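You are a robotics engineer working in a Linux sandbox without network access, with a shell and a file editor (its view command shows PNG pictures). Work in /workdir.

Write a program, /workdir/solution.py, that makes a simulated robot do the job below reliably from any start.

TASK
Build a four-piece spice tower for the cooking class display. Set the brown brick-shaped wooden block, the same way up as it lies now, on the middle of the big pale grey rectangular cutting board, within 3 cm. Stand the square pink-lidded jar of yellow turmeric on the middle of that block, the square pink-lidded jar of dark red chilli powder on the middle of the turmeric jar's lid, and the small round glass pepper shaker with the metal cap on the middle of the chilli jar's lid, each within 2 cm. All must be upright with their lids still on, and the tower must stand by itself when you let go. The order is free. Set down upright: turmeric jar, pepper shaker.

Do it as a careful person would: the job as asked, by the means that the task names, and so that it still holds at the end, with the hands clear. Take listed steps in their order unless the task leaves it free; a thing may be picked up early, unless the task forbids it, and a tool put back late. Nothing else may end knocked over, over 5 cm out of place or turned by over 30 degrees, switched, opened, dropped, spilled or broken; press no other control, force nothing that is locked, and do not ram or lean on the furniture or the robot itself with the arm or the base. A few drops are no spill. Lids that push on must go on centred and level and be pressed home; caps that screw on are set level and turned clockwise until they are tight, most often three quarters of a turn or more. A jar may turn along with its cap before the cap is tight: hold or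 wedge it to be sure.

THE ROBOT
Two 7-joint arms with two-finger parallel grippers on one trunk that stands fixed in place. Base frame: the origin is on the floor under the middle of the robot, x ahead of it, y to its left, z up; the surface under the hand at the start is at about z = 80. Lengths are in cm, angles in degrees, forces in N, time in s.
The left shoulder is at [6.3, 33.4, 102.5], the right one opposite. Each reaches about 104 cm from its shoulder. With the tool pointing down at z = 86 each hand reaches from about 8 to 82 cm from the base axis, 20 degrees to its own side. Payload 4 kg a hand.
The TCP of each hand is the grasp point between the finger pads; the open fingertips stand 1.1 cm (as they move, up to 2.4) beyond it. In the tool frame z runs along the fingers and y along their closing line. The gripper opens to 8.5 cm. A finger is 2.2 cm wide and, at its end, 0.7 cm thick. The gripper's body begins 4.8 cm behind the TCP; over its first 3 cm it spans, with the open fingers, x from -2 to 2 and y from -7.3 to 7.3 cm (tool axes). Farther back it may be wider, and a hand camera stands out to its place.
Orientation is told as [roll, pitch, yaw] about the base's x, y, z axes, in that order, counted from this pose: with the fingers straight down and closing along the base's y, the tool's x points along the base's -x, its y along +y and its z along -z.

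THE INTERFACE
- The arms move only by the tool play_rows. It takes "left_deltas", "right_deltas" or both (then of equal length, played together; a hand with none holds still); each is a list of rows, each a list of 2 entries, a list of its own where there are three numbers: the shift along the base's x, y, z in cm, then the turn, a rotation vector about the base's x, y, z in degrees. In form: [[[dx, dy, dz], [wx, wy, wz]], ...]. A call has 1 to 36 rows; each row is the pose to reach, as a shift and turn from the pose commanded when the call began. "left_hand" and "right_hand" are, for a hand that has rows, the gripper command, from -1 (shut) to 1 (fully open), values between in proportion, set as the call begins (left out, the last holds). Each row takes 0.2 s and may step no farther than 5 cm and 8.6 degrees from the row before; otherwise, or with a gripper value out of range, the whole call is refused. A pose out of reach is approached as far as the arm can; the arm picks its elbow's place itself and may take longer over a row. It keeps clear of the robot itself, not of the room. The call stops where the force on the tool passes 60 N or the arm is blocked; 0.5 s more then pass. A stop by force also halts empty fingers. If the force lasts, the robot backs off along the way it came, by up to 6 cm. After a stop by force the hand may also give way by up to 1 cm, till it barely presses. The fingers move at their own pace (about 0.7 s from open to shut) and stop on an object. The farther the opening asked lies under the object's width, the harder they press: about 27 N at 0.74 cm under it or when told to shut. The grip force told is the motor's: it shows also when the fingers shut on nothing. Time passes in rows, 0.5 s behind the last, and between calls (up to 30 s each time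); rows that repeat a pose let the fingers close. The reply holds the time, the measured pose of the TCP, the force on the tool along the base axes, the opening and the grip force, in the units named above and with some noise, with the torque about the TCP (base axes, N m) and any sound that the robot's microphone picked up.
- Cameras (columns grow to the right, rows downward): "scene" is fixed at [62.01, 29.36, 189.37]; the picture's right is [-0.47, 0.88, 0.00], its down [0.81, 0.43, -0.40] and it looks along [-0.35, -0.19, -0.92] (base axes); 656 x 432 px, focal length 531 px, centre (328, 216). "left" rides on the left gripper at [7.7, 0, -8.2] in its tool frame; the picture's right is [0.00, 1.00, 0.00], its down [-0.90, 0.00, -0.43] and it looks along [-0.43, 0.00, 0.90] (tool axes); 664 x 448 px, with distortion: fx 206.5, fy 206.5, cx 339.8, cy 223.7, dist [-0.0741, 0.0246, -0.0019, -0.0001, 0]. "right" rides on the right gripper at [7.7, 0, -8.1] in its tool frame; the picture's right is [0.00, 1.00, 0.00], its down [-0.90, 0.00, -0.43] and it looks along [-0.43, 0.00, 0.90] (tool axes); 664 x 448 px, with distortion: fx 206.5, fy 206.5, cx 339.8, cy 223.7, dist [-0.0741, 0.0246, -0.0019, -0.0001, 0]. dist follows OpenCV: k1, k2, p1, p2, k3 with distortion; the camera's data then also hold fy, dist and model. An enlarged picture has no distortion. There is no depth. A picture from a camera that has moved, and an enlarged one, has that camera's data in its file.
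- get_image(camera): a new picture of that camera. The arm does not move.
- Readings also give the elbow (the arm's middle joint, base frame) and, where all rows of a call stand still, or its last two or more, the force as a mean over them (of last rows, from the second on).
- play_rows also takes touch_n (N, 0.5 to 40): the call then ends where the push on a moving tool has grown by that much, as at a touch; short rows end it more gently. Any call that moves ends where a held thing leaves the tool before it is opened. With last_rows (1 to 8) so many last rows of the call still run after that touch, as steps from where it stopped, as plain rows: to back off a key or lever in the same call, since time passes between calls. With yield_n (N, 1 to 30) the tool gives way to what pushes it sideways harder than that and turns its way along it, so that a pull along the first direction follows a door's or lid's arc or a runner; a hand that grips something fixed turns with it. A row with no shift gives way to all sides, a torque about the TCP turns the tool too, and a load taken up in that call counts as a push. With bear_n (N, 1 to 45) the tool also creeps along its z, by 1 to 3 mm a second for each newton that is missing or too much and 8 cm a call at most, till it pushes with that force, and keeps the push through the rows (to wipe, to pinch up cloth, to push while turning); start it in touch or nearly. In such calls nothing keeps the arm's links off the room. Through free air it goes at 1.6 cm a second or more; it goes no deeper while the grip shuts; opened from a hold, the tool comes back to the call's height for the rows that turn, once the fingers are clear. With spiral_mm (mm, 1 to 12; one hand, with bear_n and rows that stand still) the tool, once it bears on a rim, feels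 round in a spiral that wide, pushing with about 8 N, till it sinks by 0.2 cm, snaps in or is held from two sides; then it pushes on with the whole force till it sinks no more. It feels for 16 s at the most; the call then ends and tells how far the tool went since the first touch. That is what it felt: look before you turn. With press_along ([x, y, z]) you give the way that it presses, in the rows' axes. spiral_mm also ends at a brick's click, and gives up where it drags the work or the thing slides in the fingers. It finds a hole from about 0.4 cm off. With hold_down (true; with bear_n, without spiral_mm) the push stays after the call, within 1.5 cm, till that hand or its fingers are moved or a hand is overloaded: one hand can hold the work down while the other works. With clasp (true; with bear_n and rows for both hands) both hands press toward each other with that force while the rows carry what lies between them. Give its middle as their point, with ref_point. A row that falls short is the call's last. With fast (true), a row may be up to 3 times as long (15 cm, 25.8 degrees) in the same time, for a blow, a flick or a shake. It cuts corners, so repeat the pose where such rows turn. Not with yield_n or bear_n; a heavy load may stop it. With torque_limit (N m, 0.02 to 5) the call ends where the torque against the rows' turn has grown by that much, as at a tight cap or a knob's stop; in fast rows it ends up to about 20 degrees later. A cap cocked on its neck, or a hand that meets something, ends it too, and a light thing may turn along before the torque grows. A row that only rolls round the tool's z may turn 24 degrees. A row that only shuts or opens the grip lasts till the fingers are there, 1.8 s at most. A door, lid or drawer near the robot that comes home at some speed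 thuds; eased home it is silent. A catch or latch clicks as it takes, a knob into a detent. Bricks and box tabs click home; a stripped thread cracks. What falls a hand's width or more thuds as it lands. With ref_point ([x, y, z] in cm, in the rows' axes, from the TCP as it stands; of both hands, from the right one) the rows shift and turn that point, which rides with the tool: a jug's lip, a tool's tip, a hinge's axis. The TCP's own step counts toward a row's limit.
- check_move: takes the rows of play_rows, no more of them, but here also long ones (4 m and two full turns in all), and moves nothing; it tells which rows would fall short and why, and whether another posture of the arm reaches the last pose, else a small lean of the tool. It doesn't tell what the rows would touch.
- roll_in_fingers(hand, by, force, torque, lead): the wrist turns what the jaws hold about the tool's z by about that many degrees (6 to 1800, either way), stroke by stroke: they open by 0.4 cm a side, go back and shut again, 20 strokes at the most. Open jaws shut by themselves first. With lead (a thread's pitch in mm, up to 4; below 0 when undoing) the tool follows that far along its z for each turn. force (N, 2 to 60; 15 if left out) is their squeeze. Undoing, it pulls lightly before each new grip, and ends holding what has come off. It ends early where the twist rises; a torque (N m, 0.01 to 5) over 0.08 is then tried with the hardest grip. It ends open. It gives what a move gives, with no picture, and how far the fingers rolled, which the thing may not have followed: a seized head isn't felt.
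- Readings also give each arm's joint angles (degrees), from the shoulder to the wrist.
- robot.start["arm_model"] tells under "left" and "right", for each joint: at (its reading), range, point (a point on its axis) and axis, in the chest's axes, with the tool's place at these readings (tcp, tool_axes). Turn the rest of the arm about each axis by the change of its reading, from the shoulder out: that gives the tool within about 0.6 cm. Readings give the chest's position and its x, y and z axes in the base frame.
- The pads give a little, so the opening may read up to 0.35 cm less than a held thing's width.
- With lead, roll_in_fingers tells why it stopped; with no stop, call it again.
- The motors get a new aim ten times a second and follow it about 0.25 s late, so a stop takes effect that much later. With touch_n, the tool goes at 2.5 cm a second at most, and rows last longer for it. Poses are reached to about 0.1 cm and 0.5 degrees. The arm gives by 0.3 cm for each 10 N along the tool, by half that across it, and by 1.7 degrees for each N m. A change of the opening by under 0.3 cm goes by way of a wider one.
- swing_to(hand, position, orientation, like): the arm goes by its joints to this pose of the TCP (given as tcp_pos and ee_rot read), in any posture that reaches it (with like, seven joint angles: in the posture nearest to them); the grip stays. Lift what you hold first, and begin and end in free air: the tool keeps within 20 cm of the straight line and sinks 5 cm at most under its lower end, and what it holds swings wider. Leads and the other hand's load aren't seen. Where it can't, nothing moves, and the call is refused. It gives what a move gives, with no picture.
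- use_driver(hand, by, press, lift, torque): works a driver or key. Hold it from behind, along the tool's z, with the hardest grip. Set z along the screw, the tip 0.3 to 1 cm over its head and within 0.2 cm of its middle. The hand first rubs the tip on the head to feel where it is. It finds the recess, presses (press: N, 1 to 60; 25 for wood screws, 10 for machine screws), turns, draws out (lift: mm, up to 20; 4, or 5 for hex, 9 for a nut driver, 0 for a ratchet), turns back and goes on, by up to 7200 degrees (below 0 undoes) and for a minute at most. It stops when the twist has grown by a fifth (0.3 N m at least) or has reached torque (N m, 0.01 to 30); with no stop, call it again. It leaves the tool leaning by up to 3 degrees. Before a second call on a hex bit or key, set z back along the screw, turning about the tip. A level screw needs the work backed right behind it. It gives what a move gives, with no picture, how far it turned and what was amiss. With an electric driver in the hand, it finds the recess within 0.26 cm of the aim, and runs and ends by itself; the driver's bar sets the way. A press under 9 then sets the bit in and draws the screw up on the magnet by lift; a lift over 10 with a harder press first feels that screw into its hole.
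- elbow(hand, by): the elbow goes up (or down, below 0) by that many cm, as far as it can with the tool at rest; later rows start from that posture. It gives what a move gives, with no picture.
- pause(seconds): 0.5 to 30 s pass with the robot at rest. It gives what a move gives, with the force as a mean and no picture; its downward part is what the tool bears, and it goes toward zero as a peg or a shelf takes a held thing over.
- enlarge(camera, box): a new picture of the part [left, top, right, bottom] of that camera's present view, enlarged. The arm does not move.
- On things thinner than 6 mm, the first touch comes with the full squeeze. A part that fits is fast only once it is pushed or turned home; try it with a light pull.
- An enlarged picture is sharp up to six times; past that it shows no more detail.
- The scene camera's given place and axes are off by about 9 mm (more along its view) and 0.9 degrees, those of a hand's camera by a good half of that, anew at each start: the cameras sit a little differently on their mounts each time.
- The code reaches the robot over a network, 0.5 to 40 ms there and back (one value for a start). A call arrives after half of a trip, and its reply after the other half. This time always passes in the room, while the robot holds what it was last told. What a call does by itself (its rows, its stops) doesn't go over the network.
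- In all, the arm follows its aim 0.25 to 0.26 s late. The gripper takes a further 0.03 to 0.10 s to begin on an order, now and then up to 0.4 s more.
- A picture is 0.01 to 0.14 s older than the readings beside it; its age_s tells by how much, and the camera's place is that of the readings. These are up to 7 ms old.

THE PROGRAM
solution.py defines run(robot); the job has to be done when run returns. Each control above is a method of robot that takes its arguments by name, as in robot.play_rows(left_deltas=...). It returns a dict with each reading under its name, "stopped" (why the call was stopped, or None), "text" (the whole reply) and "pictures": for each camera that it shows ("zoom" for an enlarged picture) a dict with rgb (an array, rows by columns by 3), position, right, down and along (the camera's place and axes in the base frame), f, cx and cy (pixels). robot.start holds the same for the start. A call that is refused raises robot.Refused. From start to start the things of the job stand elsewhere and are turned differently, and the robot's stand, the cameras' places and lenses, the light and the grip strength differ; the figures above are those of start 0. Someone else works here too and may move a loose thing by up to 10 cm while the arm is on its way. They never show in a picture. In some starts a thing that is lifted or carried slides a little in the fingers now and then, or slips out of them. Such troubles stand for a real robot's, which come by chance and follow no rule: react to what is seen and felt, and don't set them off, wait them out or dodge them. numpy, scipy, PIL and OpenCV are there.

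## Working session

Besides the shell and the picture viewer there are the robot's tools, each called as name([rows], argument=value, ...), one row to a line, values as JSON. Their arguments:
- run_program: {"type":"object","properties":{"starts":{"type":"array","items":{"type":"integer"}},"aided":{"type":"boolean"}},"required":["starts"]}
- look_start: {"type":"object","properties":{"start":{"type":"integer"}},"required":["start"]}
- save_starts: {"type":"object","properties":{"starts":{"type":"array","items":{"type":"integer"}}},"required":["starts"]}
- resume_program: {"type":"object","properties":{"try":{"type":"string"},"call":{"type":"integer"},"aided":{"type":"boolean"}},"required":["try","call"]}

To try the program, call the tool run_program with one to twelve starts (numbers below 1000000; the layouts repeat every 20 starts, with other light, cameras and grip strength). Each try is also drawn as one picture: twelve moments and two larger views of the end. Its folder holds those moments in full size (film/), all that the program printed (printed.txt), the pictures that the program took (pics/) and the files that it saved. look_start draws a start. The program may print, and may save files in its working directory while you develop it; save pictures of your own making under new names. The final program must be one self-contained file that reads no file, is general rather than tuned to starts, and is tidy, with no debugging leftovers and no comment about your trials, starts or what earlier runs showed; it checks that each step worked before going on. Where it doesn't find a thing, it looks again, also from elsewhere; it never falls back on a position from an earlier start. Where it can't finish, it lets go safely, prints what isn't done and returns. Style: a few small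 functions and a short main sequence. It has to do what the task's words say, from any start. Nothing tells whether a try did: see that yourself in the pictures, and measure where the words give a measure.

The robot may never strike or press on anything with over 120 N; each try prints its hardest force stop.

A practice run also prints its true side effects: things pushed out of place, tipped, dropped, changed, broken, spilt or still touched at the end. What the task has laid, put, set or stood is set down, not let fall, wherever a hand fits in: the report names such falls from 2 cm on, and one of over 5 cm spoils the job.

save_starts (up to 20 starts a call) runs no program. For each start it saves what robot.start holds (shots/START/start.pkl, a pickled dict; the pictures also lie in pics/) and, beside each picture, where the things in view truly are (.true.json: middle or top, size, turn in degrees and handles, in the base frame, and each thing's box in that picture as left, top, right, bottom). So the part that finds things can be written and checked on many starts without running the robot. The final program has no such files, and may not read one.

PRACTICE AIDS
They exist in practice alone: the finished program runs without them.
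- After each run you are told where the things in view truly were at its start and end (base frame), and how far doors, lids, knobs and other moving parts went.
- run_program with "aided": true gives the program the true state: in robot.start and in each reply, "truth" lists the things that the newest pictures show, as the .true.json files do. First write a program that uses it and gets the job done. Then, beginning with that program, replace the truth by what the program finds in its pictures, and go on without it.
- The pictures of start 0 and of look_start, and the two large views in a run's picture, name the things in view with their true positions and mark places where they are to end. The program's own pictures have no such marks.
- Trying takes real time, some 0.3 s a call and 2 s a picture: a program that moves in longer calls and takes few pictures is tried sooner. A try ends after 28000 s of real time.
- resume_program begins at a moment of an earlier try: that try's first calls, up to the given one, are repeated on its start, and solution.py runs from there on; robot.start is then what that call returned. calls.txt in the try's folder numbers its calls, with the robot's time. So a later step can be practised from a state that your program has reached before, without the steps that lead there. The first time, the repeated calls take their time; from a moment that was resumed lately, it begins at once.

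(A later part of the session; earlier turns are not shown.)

View /workdir/dev/m_scene0.png

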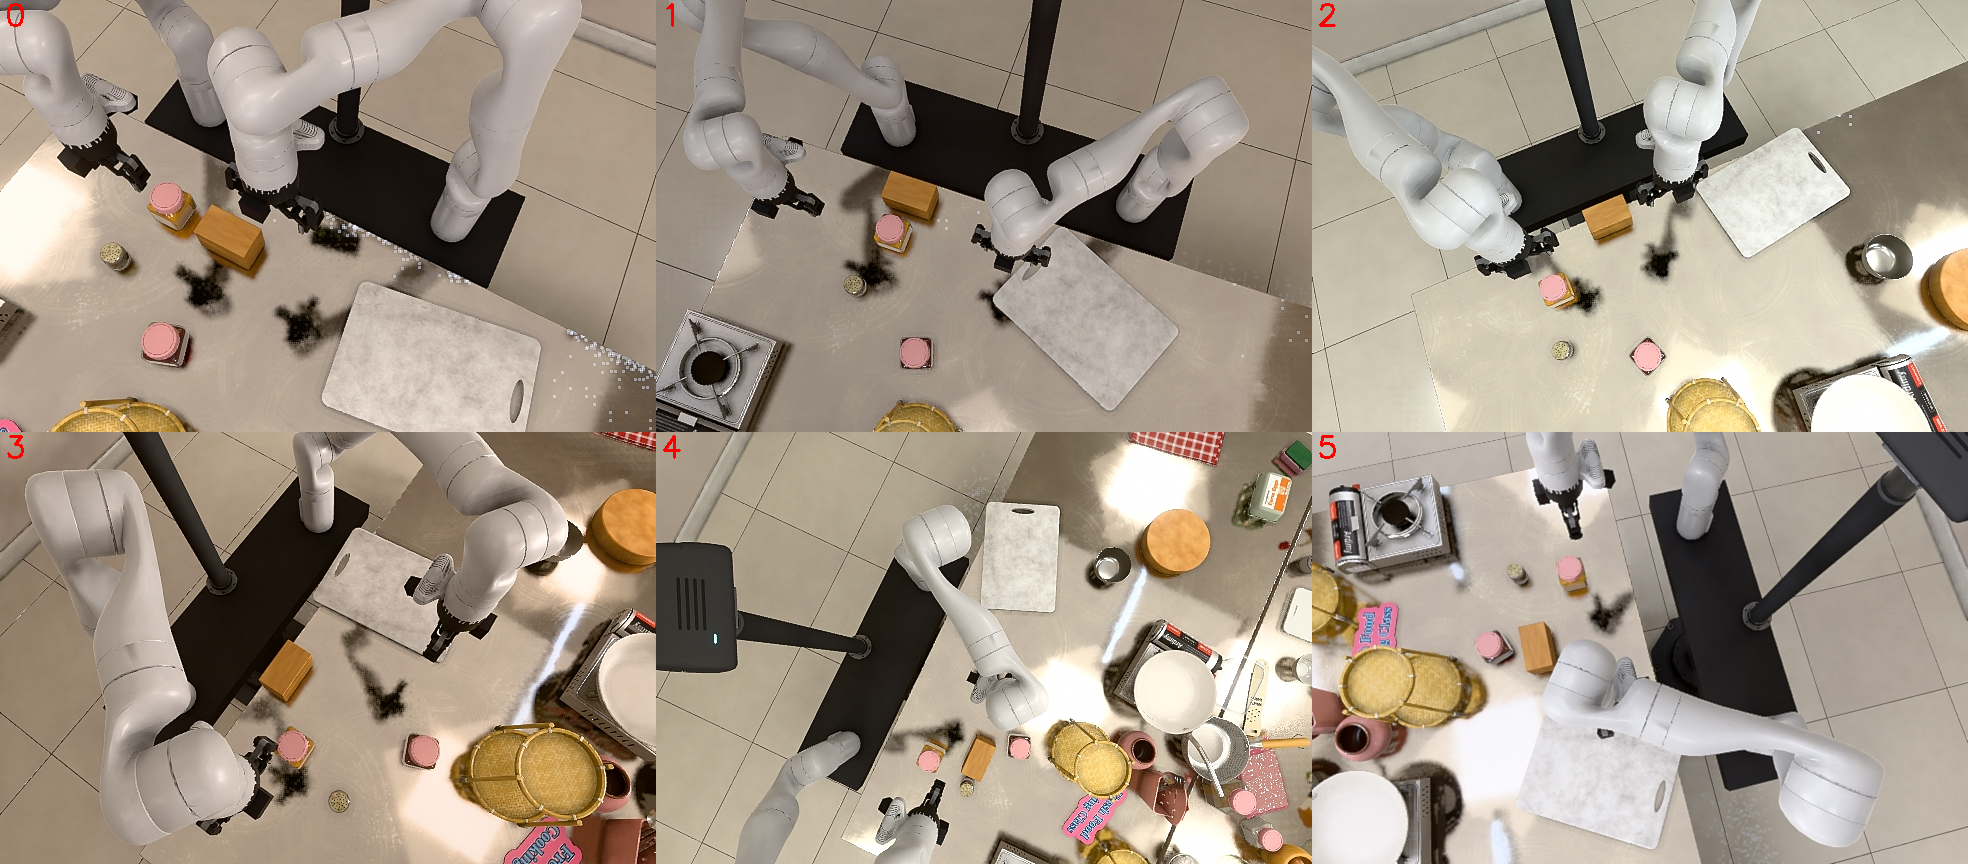

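View /workdir/dev/m_scene1.png

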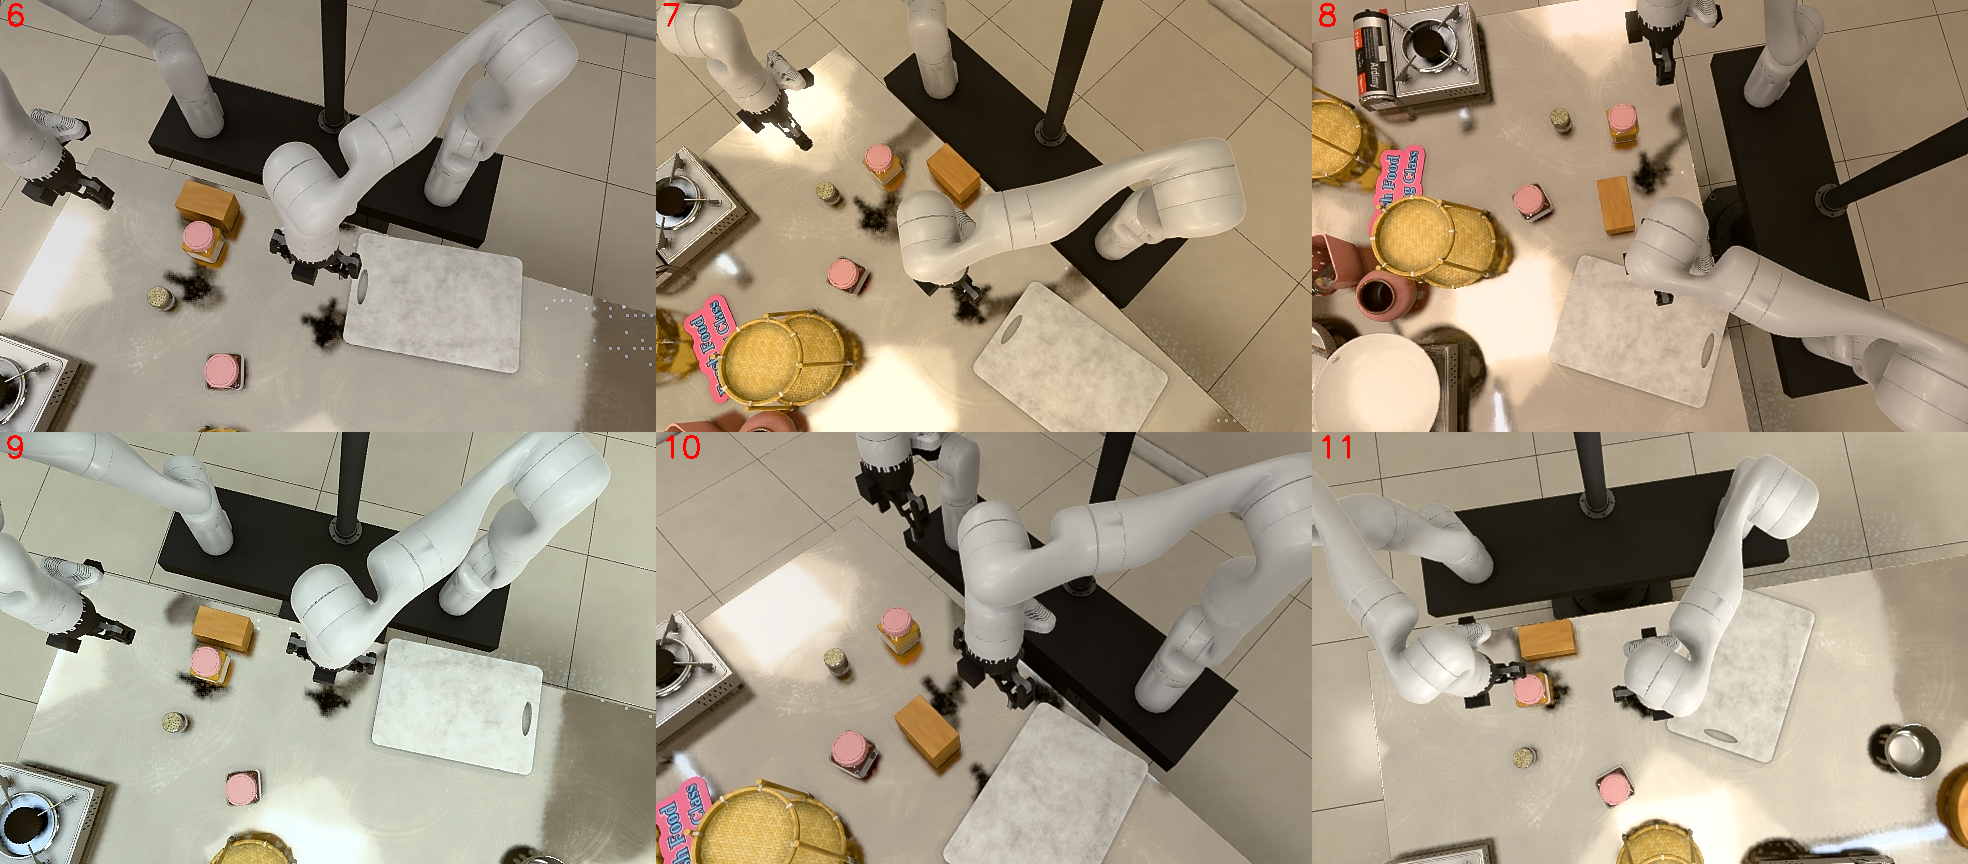

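View /workdir/dev/m_scene2.png

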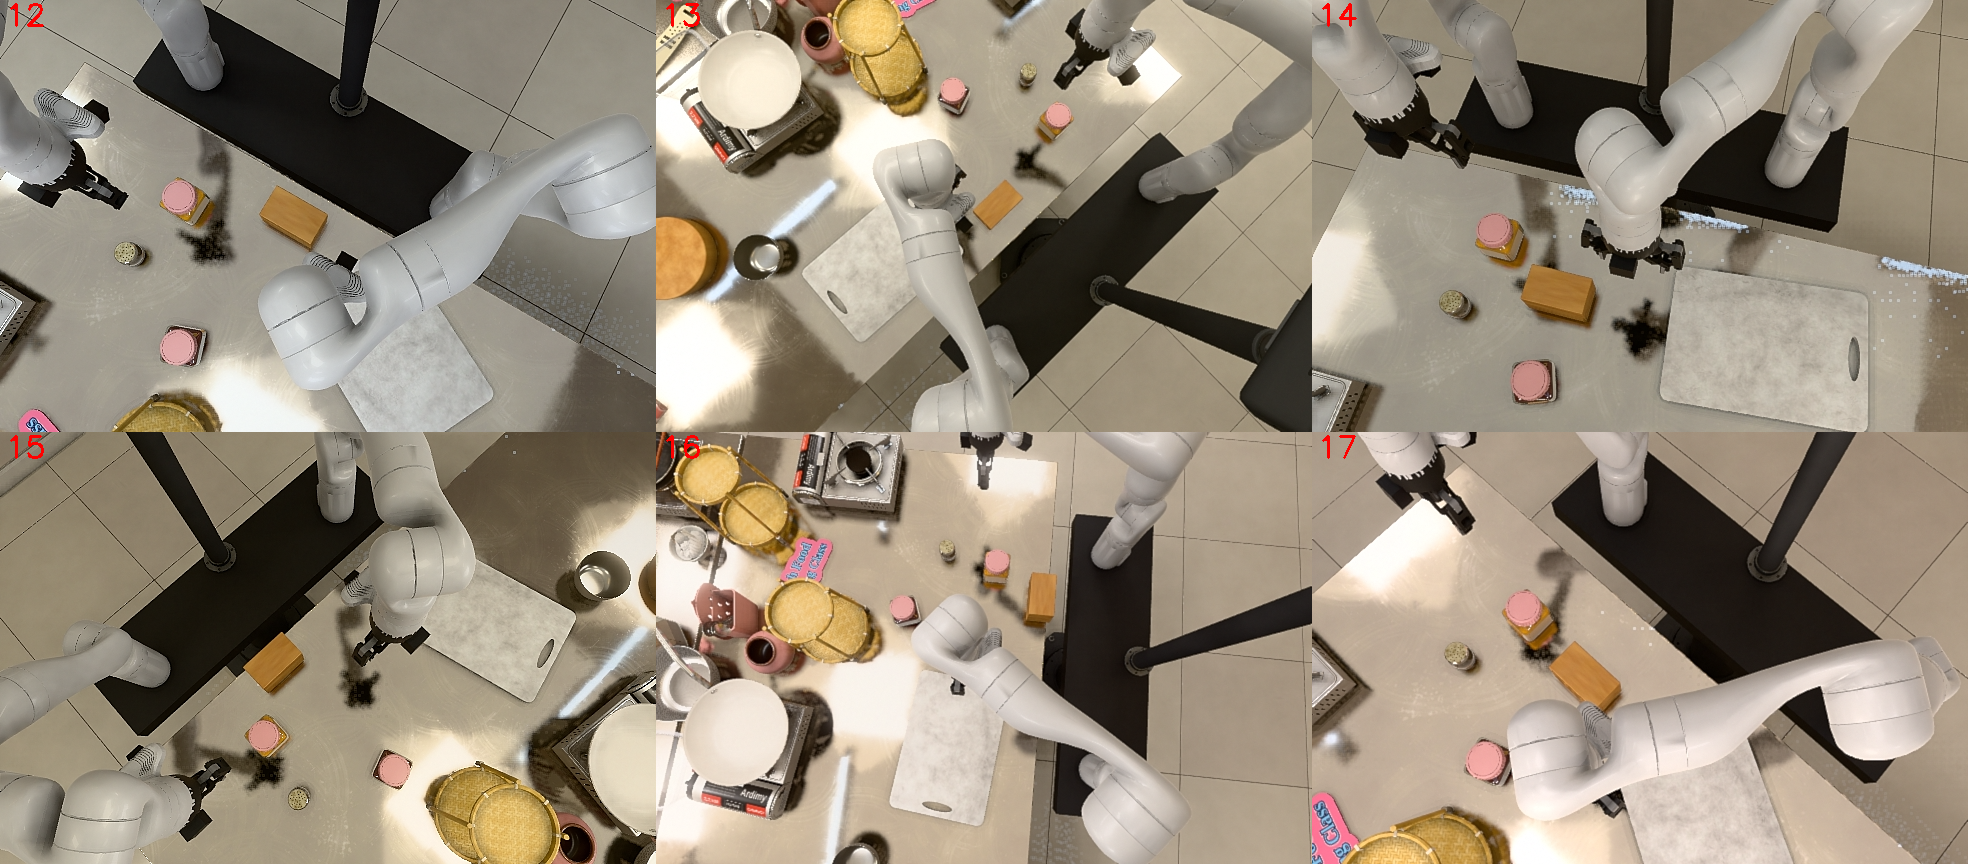

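View /workdir/dev/m_right0.png

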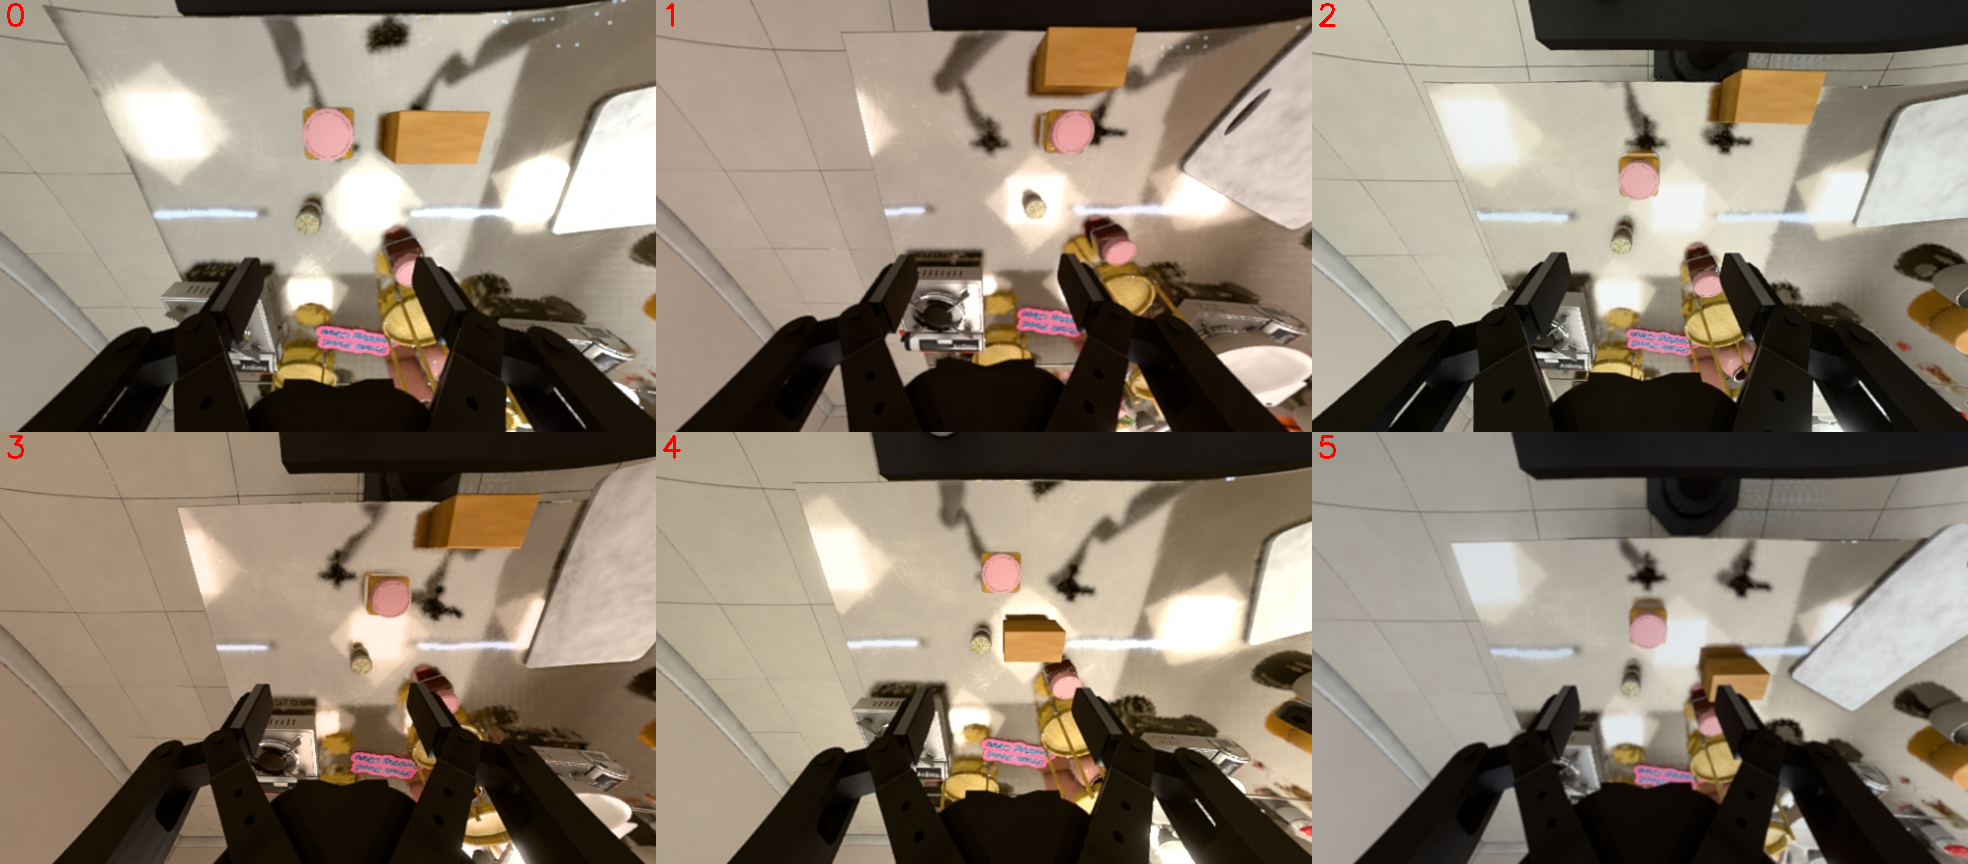

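View /workdir/dev/m_left0.png

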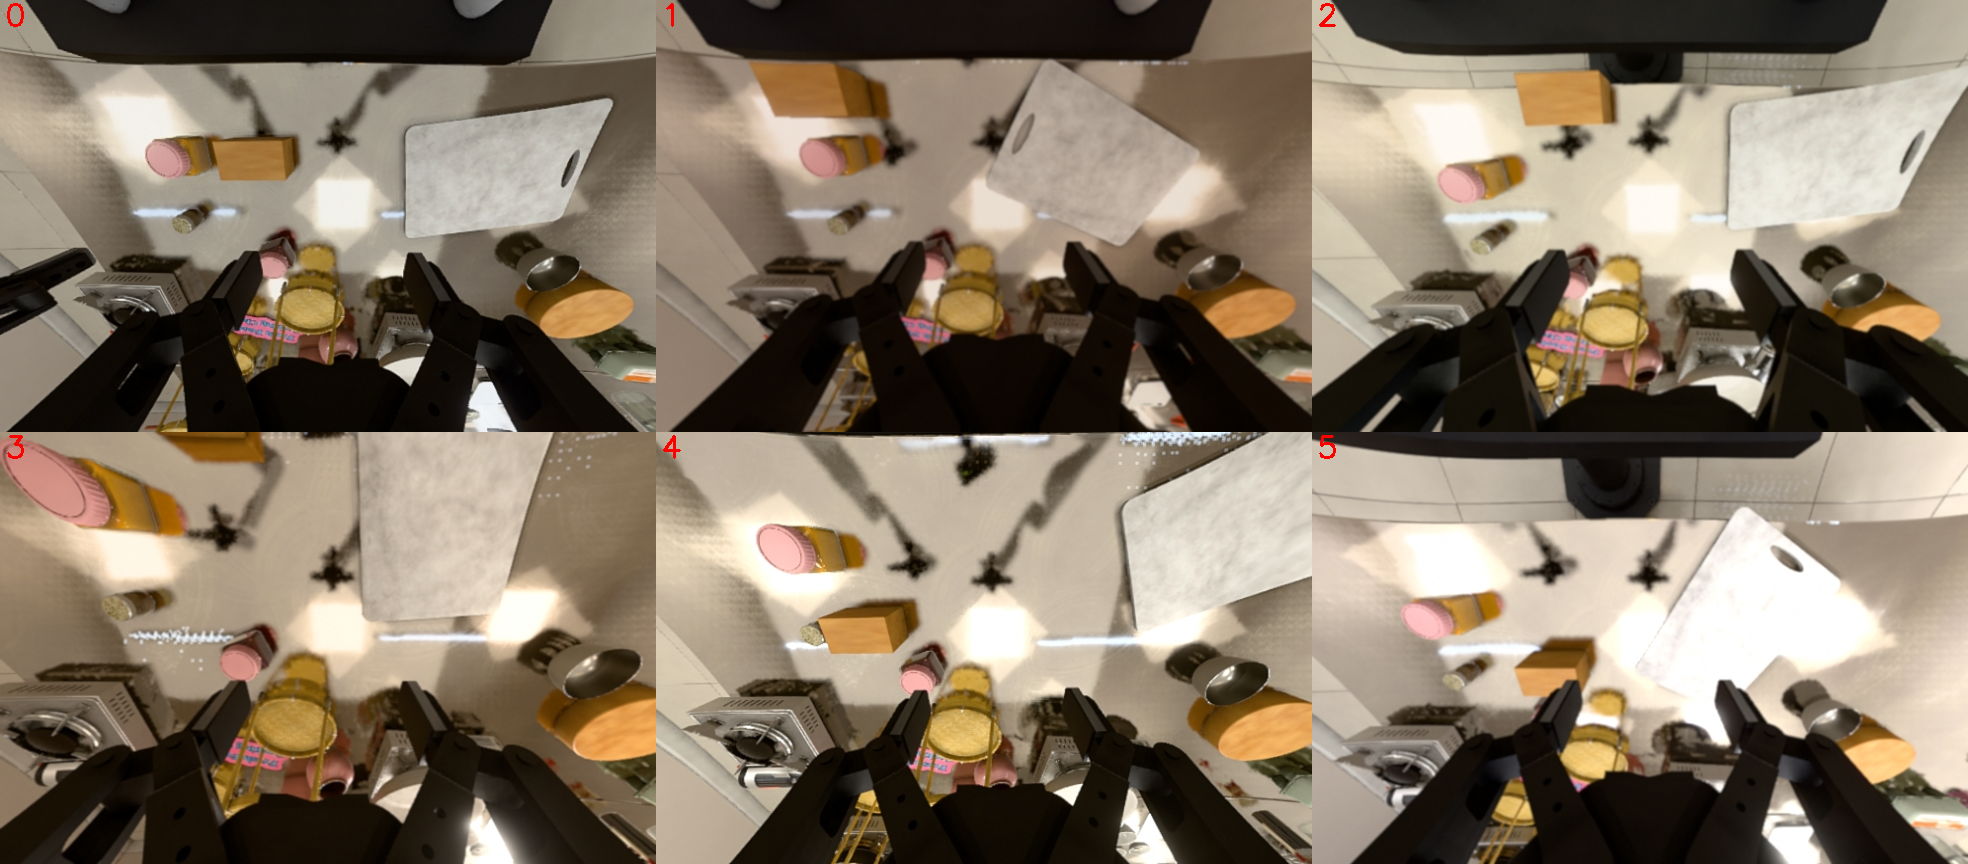

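```bash
cd /workdir; cat > solution.py <<'E'
import numpy as np, pickle
from scipy.spatial.transform import Rotation as Rot

class Arm:
    def __init__(s, robot, side):
        s.robot, s.side, s.last = robot, side, robot.start
    def get(s,k): return np.array(s.last[f"{s.side}_{k}"])
    @property
    def pos(s): return s.get('tcp_pos')
    def go(s, pos=None, yaw=None, grip=None, step=3.5, **kw):
        p0=s.pos; y0=getattr(s,'yaw',0.)
        e=s.get('ee_rot'); y0=y0+(e[2]-y0+180)%360-180
        d=np.zeros(3) if pos is None else np.array(pos,float)-p0
        dy=0 if yaw is None else yaw-y0
        n=int(max(np.linalg.norm(d)*1.3/step, abs(dy)*1.3/8.3, 2))+1
        u=np.interp(np.arange(1,n+1)/n,np.linspace(0,1,101),np.cumsum(np.clip(np.minimum(np.linspace(0,1,101),1-np.linspace(0,1,101))/.2,0,1))); u/=u[-1]
        rows=[[list(d*t),[0,0,dy*t]] for t in u]
        a={f"{s.side}_deltas":rows}
        if grip is not None: a[f"{s.side}_hand"]=grip
        s.last=s.robot.play_rows(**a,**kw); s.yaw=y0+dy
        r=s.last
        print(s.side,'go',None if pos is None else np.round(pos,1),yaw,grip,kw,'->',s.pos,s.get('ee_rot'),'F',s.get('wrist_force'),'M',s.get('moment'),'w',s.get('width'),s.get('grasp_force'),s.get('joint angles'),r['stopped'],'t',r['clock'],list(r.get('pictures',{})))
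        return r

def run(robot):
    L,R=Arm(robot,'left'),Arm(robot,'right')
    T={t['name']:t for t in robot.start['truth']}
    print(T)
    data=[]
    def snap(cam,tag,box=None):
        r=robot.get_image(camera=cam) if box is None else robot.enlarge(camera=cam,box=box)
        print(tag,r['text'][:400],list(r))
        data.append((tag,r['pictures'],r.get('truth')))
        return r
    r=R.go([35,-45,112],-90); print(r['text'])
    L.go([35,10,115],90)
    for n in ['pepper shaker','turmeric jar','chilli powder jar']:
        c=T[n]['centre']
        R.go([c[0],c[1]-7.7,102],-90)
        snap('right',n); snap('right',n+' zoom',[280,80,400,170])
    R.go([35,-45,112],-90)
    snap('scene','scene')
    b=np.array(T['board']['top'])
    L.go([b[0],b[1]+7.7,118],90); snap('left','board')
    top=81.1
    def pick(A,c,z,yaw,carry):
        A.go([c[0],c[1],max(A.pos[2],100)],yaw)
        A.go([c[0],c[1],z+7],yaw,grip=1); snap(A.side,'hover')
        A.go([c[0],c[1],z],touch_n=6)
        r=A.go(grip=-1); print(r['text'])
        A.go([c[0],c[1],carry]); snap(A.side,'held')
    def put(A,c,z,yaw):
        A.go([c[0],c[1],A.pos[2]],yaw)
        A.go([c[0],c[1],z+2]); snap(A.side,'over')
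        r=A.go([c[0],c[1],z-1],step=.3,touch_n=3); print(r['text'])
        A.go(grip=1)
        A.go([c[0],c[1],z+12])
    c=T['wooden display block']['centre']
    pick(L,c,85.5,90,98); put(L,b,86.6,90); top+=8
    pick(L,T['turmeric jar']['centre'],85,90,98); put(L,b,top+5,90); top+=8.6
    L.go([b[0],b[1],112])
    pick(L,T['chilli powder jar']['centre'],84,110,106); put(L,b,top+4,90); top+=7.4
    L.go([35,25,125])
    pick(R,T['pepper shaker']['centre'],83,-90,87); put(R,[45,-5],83,-90)
    R.go([35,-45,112],-90)
    L.go([45,-5,120])
    pick(L,[45,-5],83,90,112); put(L,b,top+3,90)
    snap('left','end'); snap('scene','end')
    pickle.dump(data,open('data.pkl','wb'))
E
```

```text
(no output)
```

run_program(starts=[0], aided=true)

```text
start 0: the program ran to its end; ended at 155 s after 86 calls; force stops 0; side effects: chilli jar tipped; display block tipped; chilli jar was dropped, not set down; display block was dropped, not set down; wooden display block was let fall 10 cm into its place; picture: runs/002_start0/film.png
truly, at the start (base frame, cm): wooden display block middle [35.4, -6.8, 84.0], turned 90.0 degrees; board top [39.9, 41.9, 81.1], turned 98.0 degrees; turmeric jar middle [35.0, -22.0, 84.1], turned 90.0 degrees; chilli powder jar middle [60.0, -6.5, 83.5], turned 110.0 degrees; turmeric jar lid middle [35.0, -22.0, 87.6], turned 90.0 degrees; pepper shaker middle [50.0, -26.0, 82.6], turned 90.0 degrees; chilli powder jar lid middle [60.0, -6.5, 86.4], turned 110.0 degrees; shaker lid middle [50.0, -26.0, 84.9], turned 90.0 degrees
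truly, at the end (base frame, cm): wooden display block middle [47.7, 3.4, 83.5], turned 87.0 degrees; turmeric jar middle [40.3, 41.7, 85.2], turned 90.0 degrees; chilli powder jar middle [44.2, 53.7, 85.6], turned -153.0 degrees; turmeric jar lid middle [40.3, 41.7, 88.7], turned 90.0 degrees; pepper shaker middle [45.2, -5.2, 82.6], turned 91.0 degrees; chilli powder jar lid middle [42.9, 56.2, 85.6], turned -153.0 degrees; plastic board middle [39.9, 41.9, 80.5], turned 98.0 degrees
orce: 0.1
right_joint angles: [-37.8, 0.5, -15.0, 92.3, -0.1, 87.3, 112.9]
right_elbow: [5.87, -33.85, 144.4]
left joints allow a turn about the tool's z of: [170.0, -260.0]
chest position: [0.01, -0.0, 102.49]
chest axes: [[1.0, 0.0, 0.0], [0.0, 1.0, 0.0], [0.0, 0.0, 1.0]]
left go [ 45  -5 112] None None {} -> [45.04 -5.05 99.05] [-1.8  1.9 90.4] F [-1.4  0.4  2. ] M [-0.02 -0.08 -0.02] w 0.02 17.3 [43.  32.7 -1.8 71.9  1.  72.7 44.8] stopped in row 8 (left hand): the held thing left the tool; the commanded pose is now the measured one t 142.4 []
held taken ['stopped', 'text', 'taken', 'truth', 'pictures']
left go [39.9 41.9 99. ] 90 None {} -> [39.99 42.1  98.51] [-1.6  1.8 89.9] F [ 0.1 -0.1 -0.4] M [ 0.01 -0.01 -0.03] w 0.02 17.8 [ -7.6   9.1  11.  108.6  -4.5  61.6 110.8] None t 146.6 []
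left go [ 39.9  41.9 110.1] None None {} -> [ 39.76  41.87 110.21] [-1.7  1.8 89.8] F [-0.7  0.6  0.4] M [ 0.01 -0.03  0.04] w 0.02 18.1 [ -7.1   3.9  10.7  92.3  -2.9  82.9 108.2] None t 148.1 []
over taken ['stopped', 'text', 'taken', 'truth', 'pictures']
left go [ 39.9  41.9 107.1] None None {'touch_n': 3} -> [ 39.95  41.77 107.05] [-1.5  1.8 89.8] F [-0.8  0.7 -0.2] M [-0.04 -0.02  0.02] w 0.02 17.7 [ -7.1   4.9  10.4  97.   -3.1  77.3 108.3] None t 151.5 []
clock: 151.5
left_tcp_pos: [39.95, 41.77, 107.05]
left_ee_rot: [-1.5, 1.8, 89.8]
left_wrist_force: [-0.8, 0.7, -0.2]
left_moment: [-0.04, -0.02, 0.02]
left_width: 0.02
left_grasp_force: 17.7
left_joint angles: [-7.1, 4.9, 10.4, 97.0, -3.1, 77.3, 108.3]
left_elbow: [9.54, 33.98, 144.47]
right_tcp_pos: [35.05, -45.0, 112.11]
right_ee_rot: [0.0, 0.2, -89.9]
right_wrist_force: [-1.4, 0.5, -0.4]
right_moment: [0.01, -0.01, -0.01]
right_width: 8.52
right_grasp_force: 0.0
right_joint angles: [-37.8, 0.5, -15.0, 92.3, -0.1, 87.3, 112.9]
right_elbow: [5.69, -33.71, 144.78]
left joints allow a turn about the tool's z of: [60.0, -280.0]
chest position: [0.01, -0.0, 102.49]
chest axes: [[1.0, 0.0, 0.0], [0.0, 1.0, 0.0], [0.0, 0.0, 1.0]]
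left go None None 1 {} -> [ 39.95  41.78 107.07] [-1.6  1.8 89.8] F [-0.3  0.6  0.3] M [ 0.02  0.05 -0.01] w 8.52 0.0 [ -7.1   4.9  10.4  97.   -3.1  77.3 108.3] None t 153.5 []
left go [ 39.9  41.9 120.1] None None {} -> [ 39.87  41.88 120.03] [-1.6  1.8 89.9] F [-1.1 -1.   0. ] M [ 0.03 -0.03  0.  ] w 8.52 0.0 [ -7.4   4.8  10.8  73.2  -3.1 101.  107.6] None t 155.0 []
end taken ['stopped', 'text', 'taken', 'truth', 'pictures']
end taken ['stopped', 'text', 'taken', 'truth', 'pictures']
```

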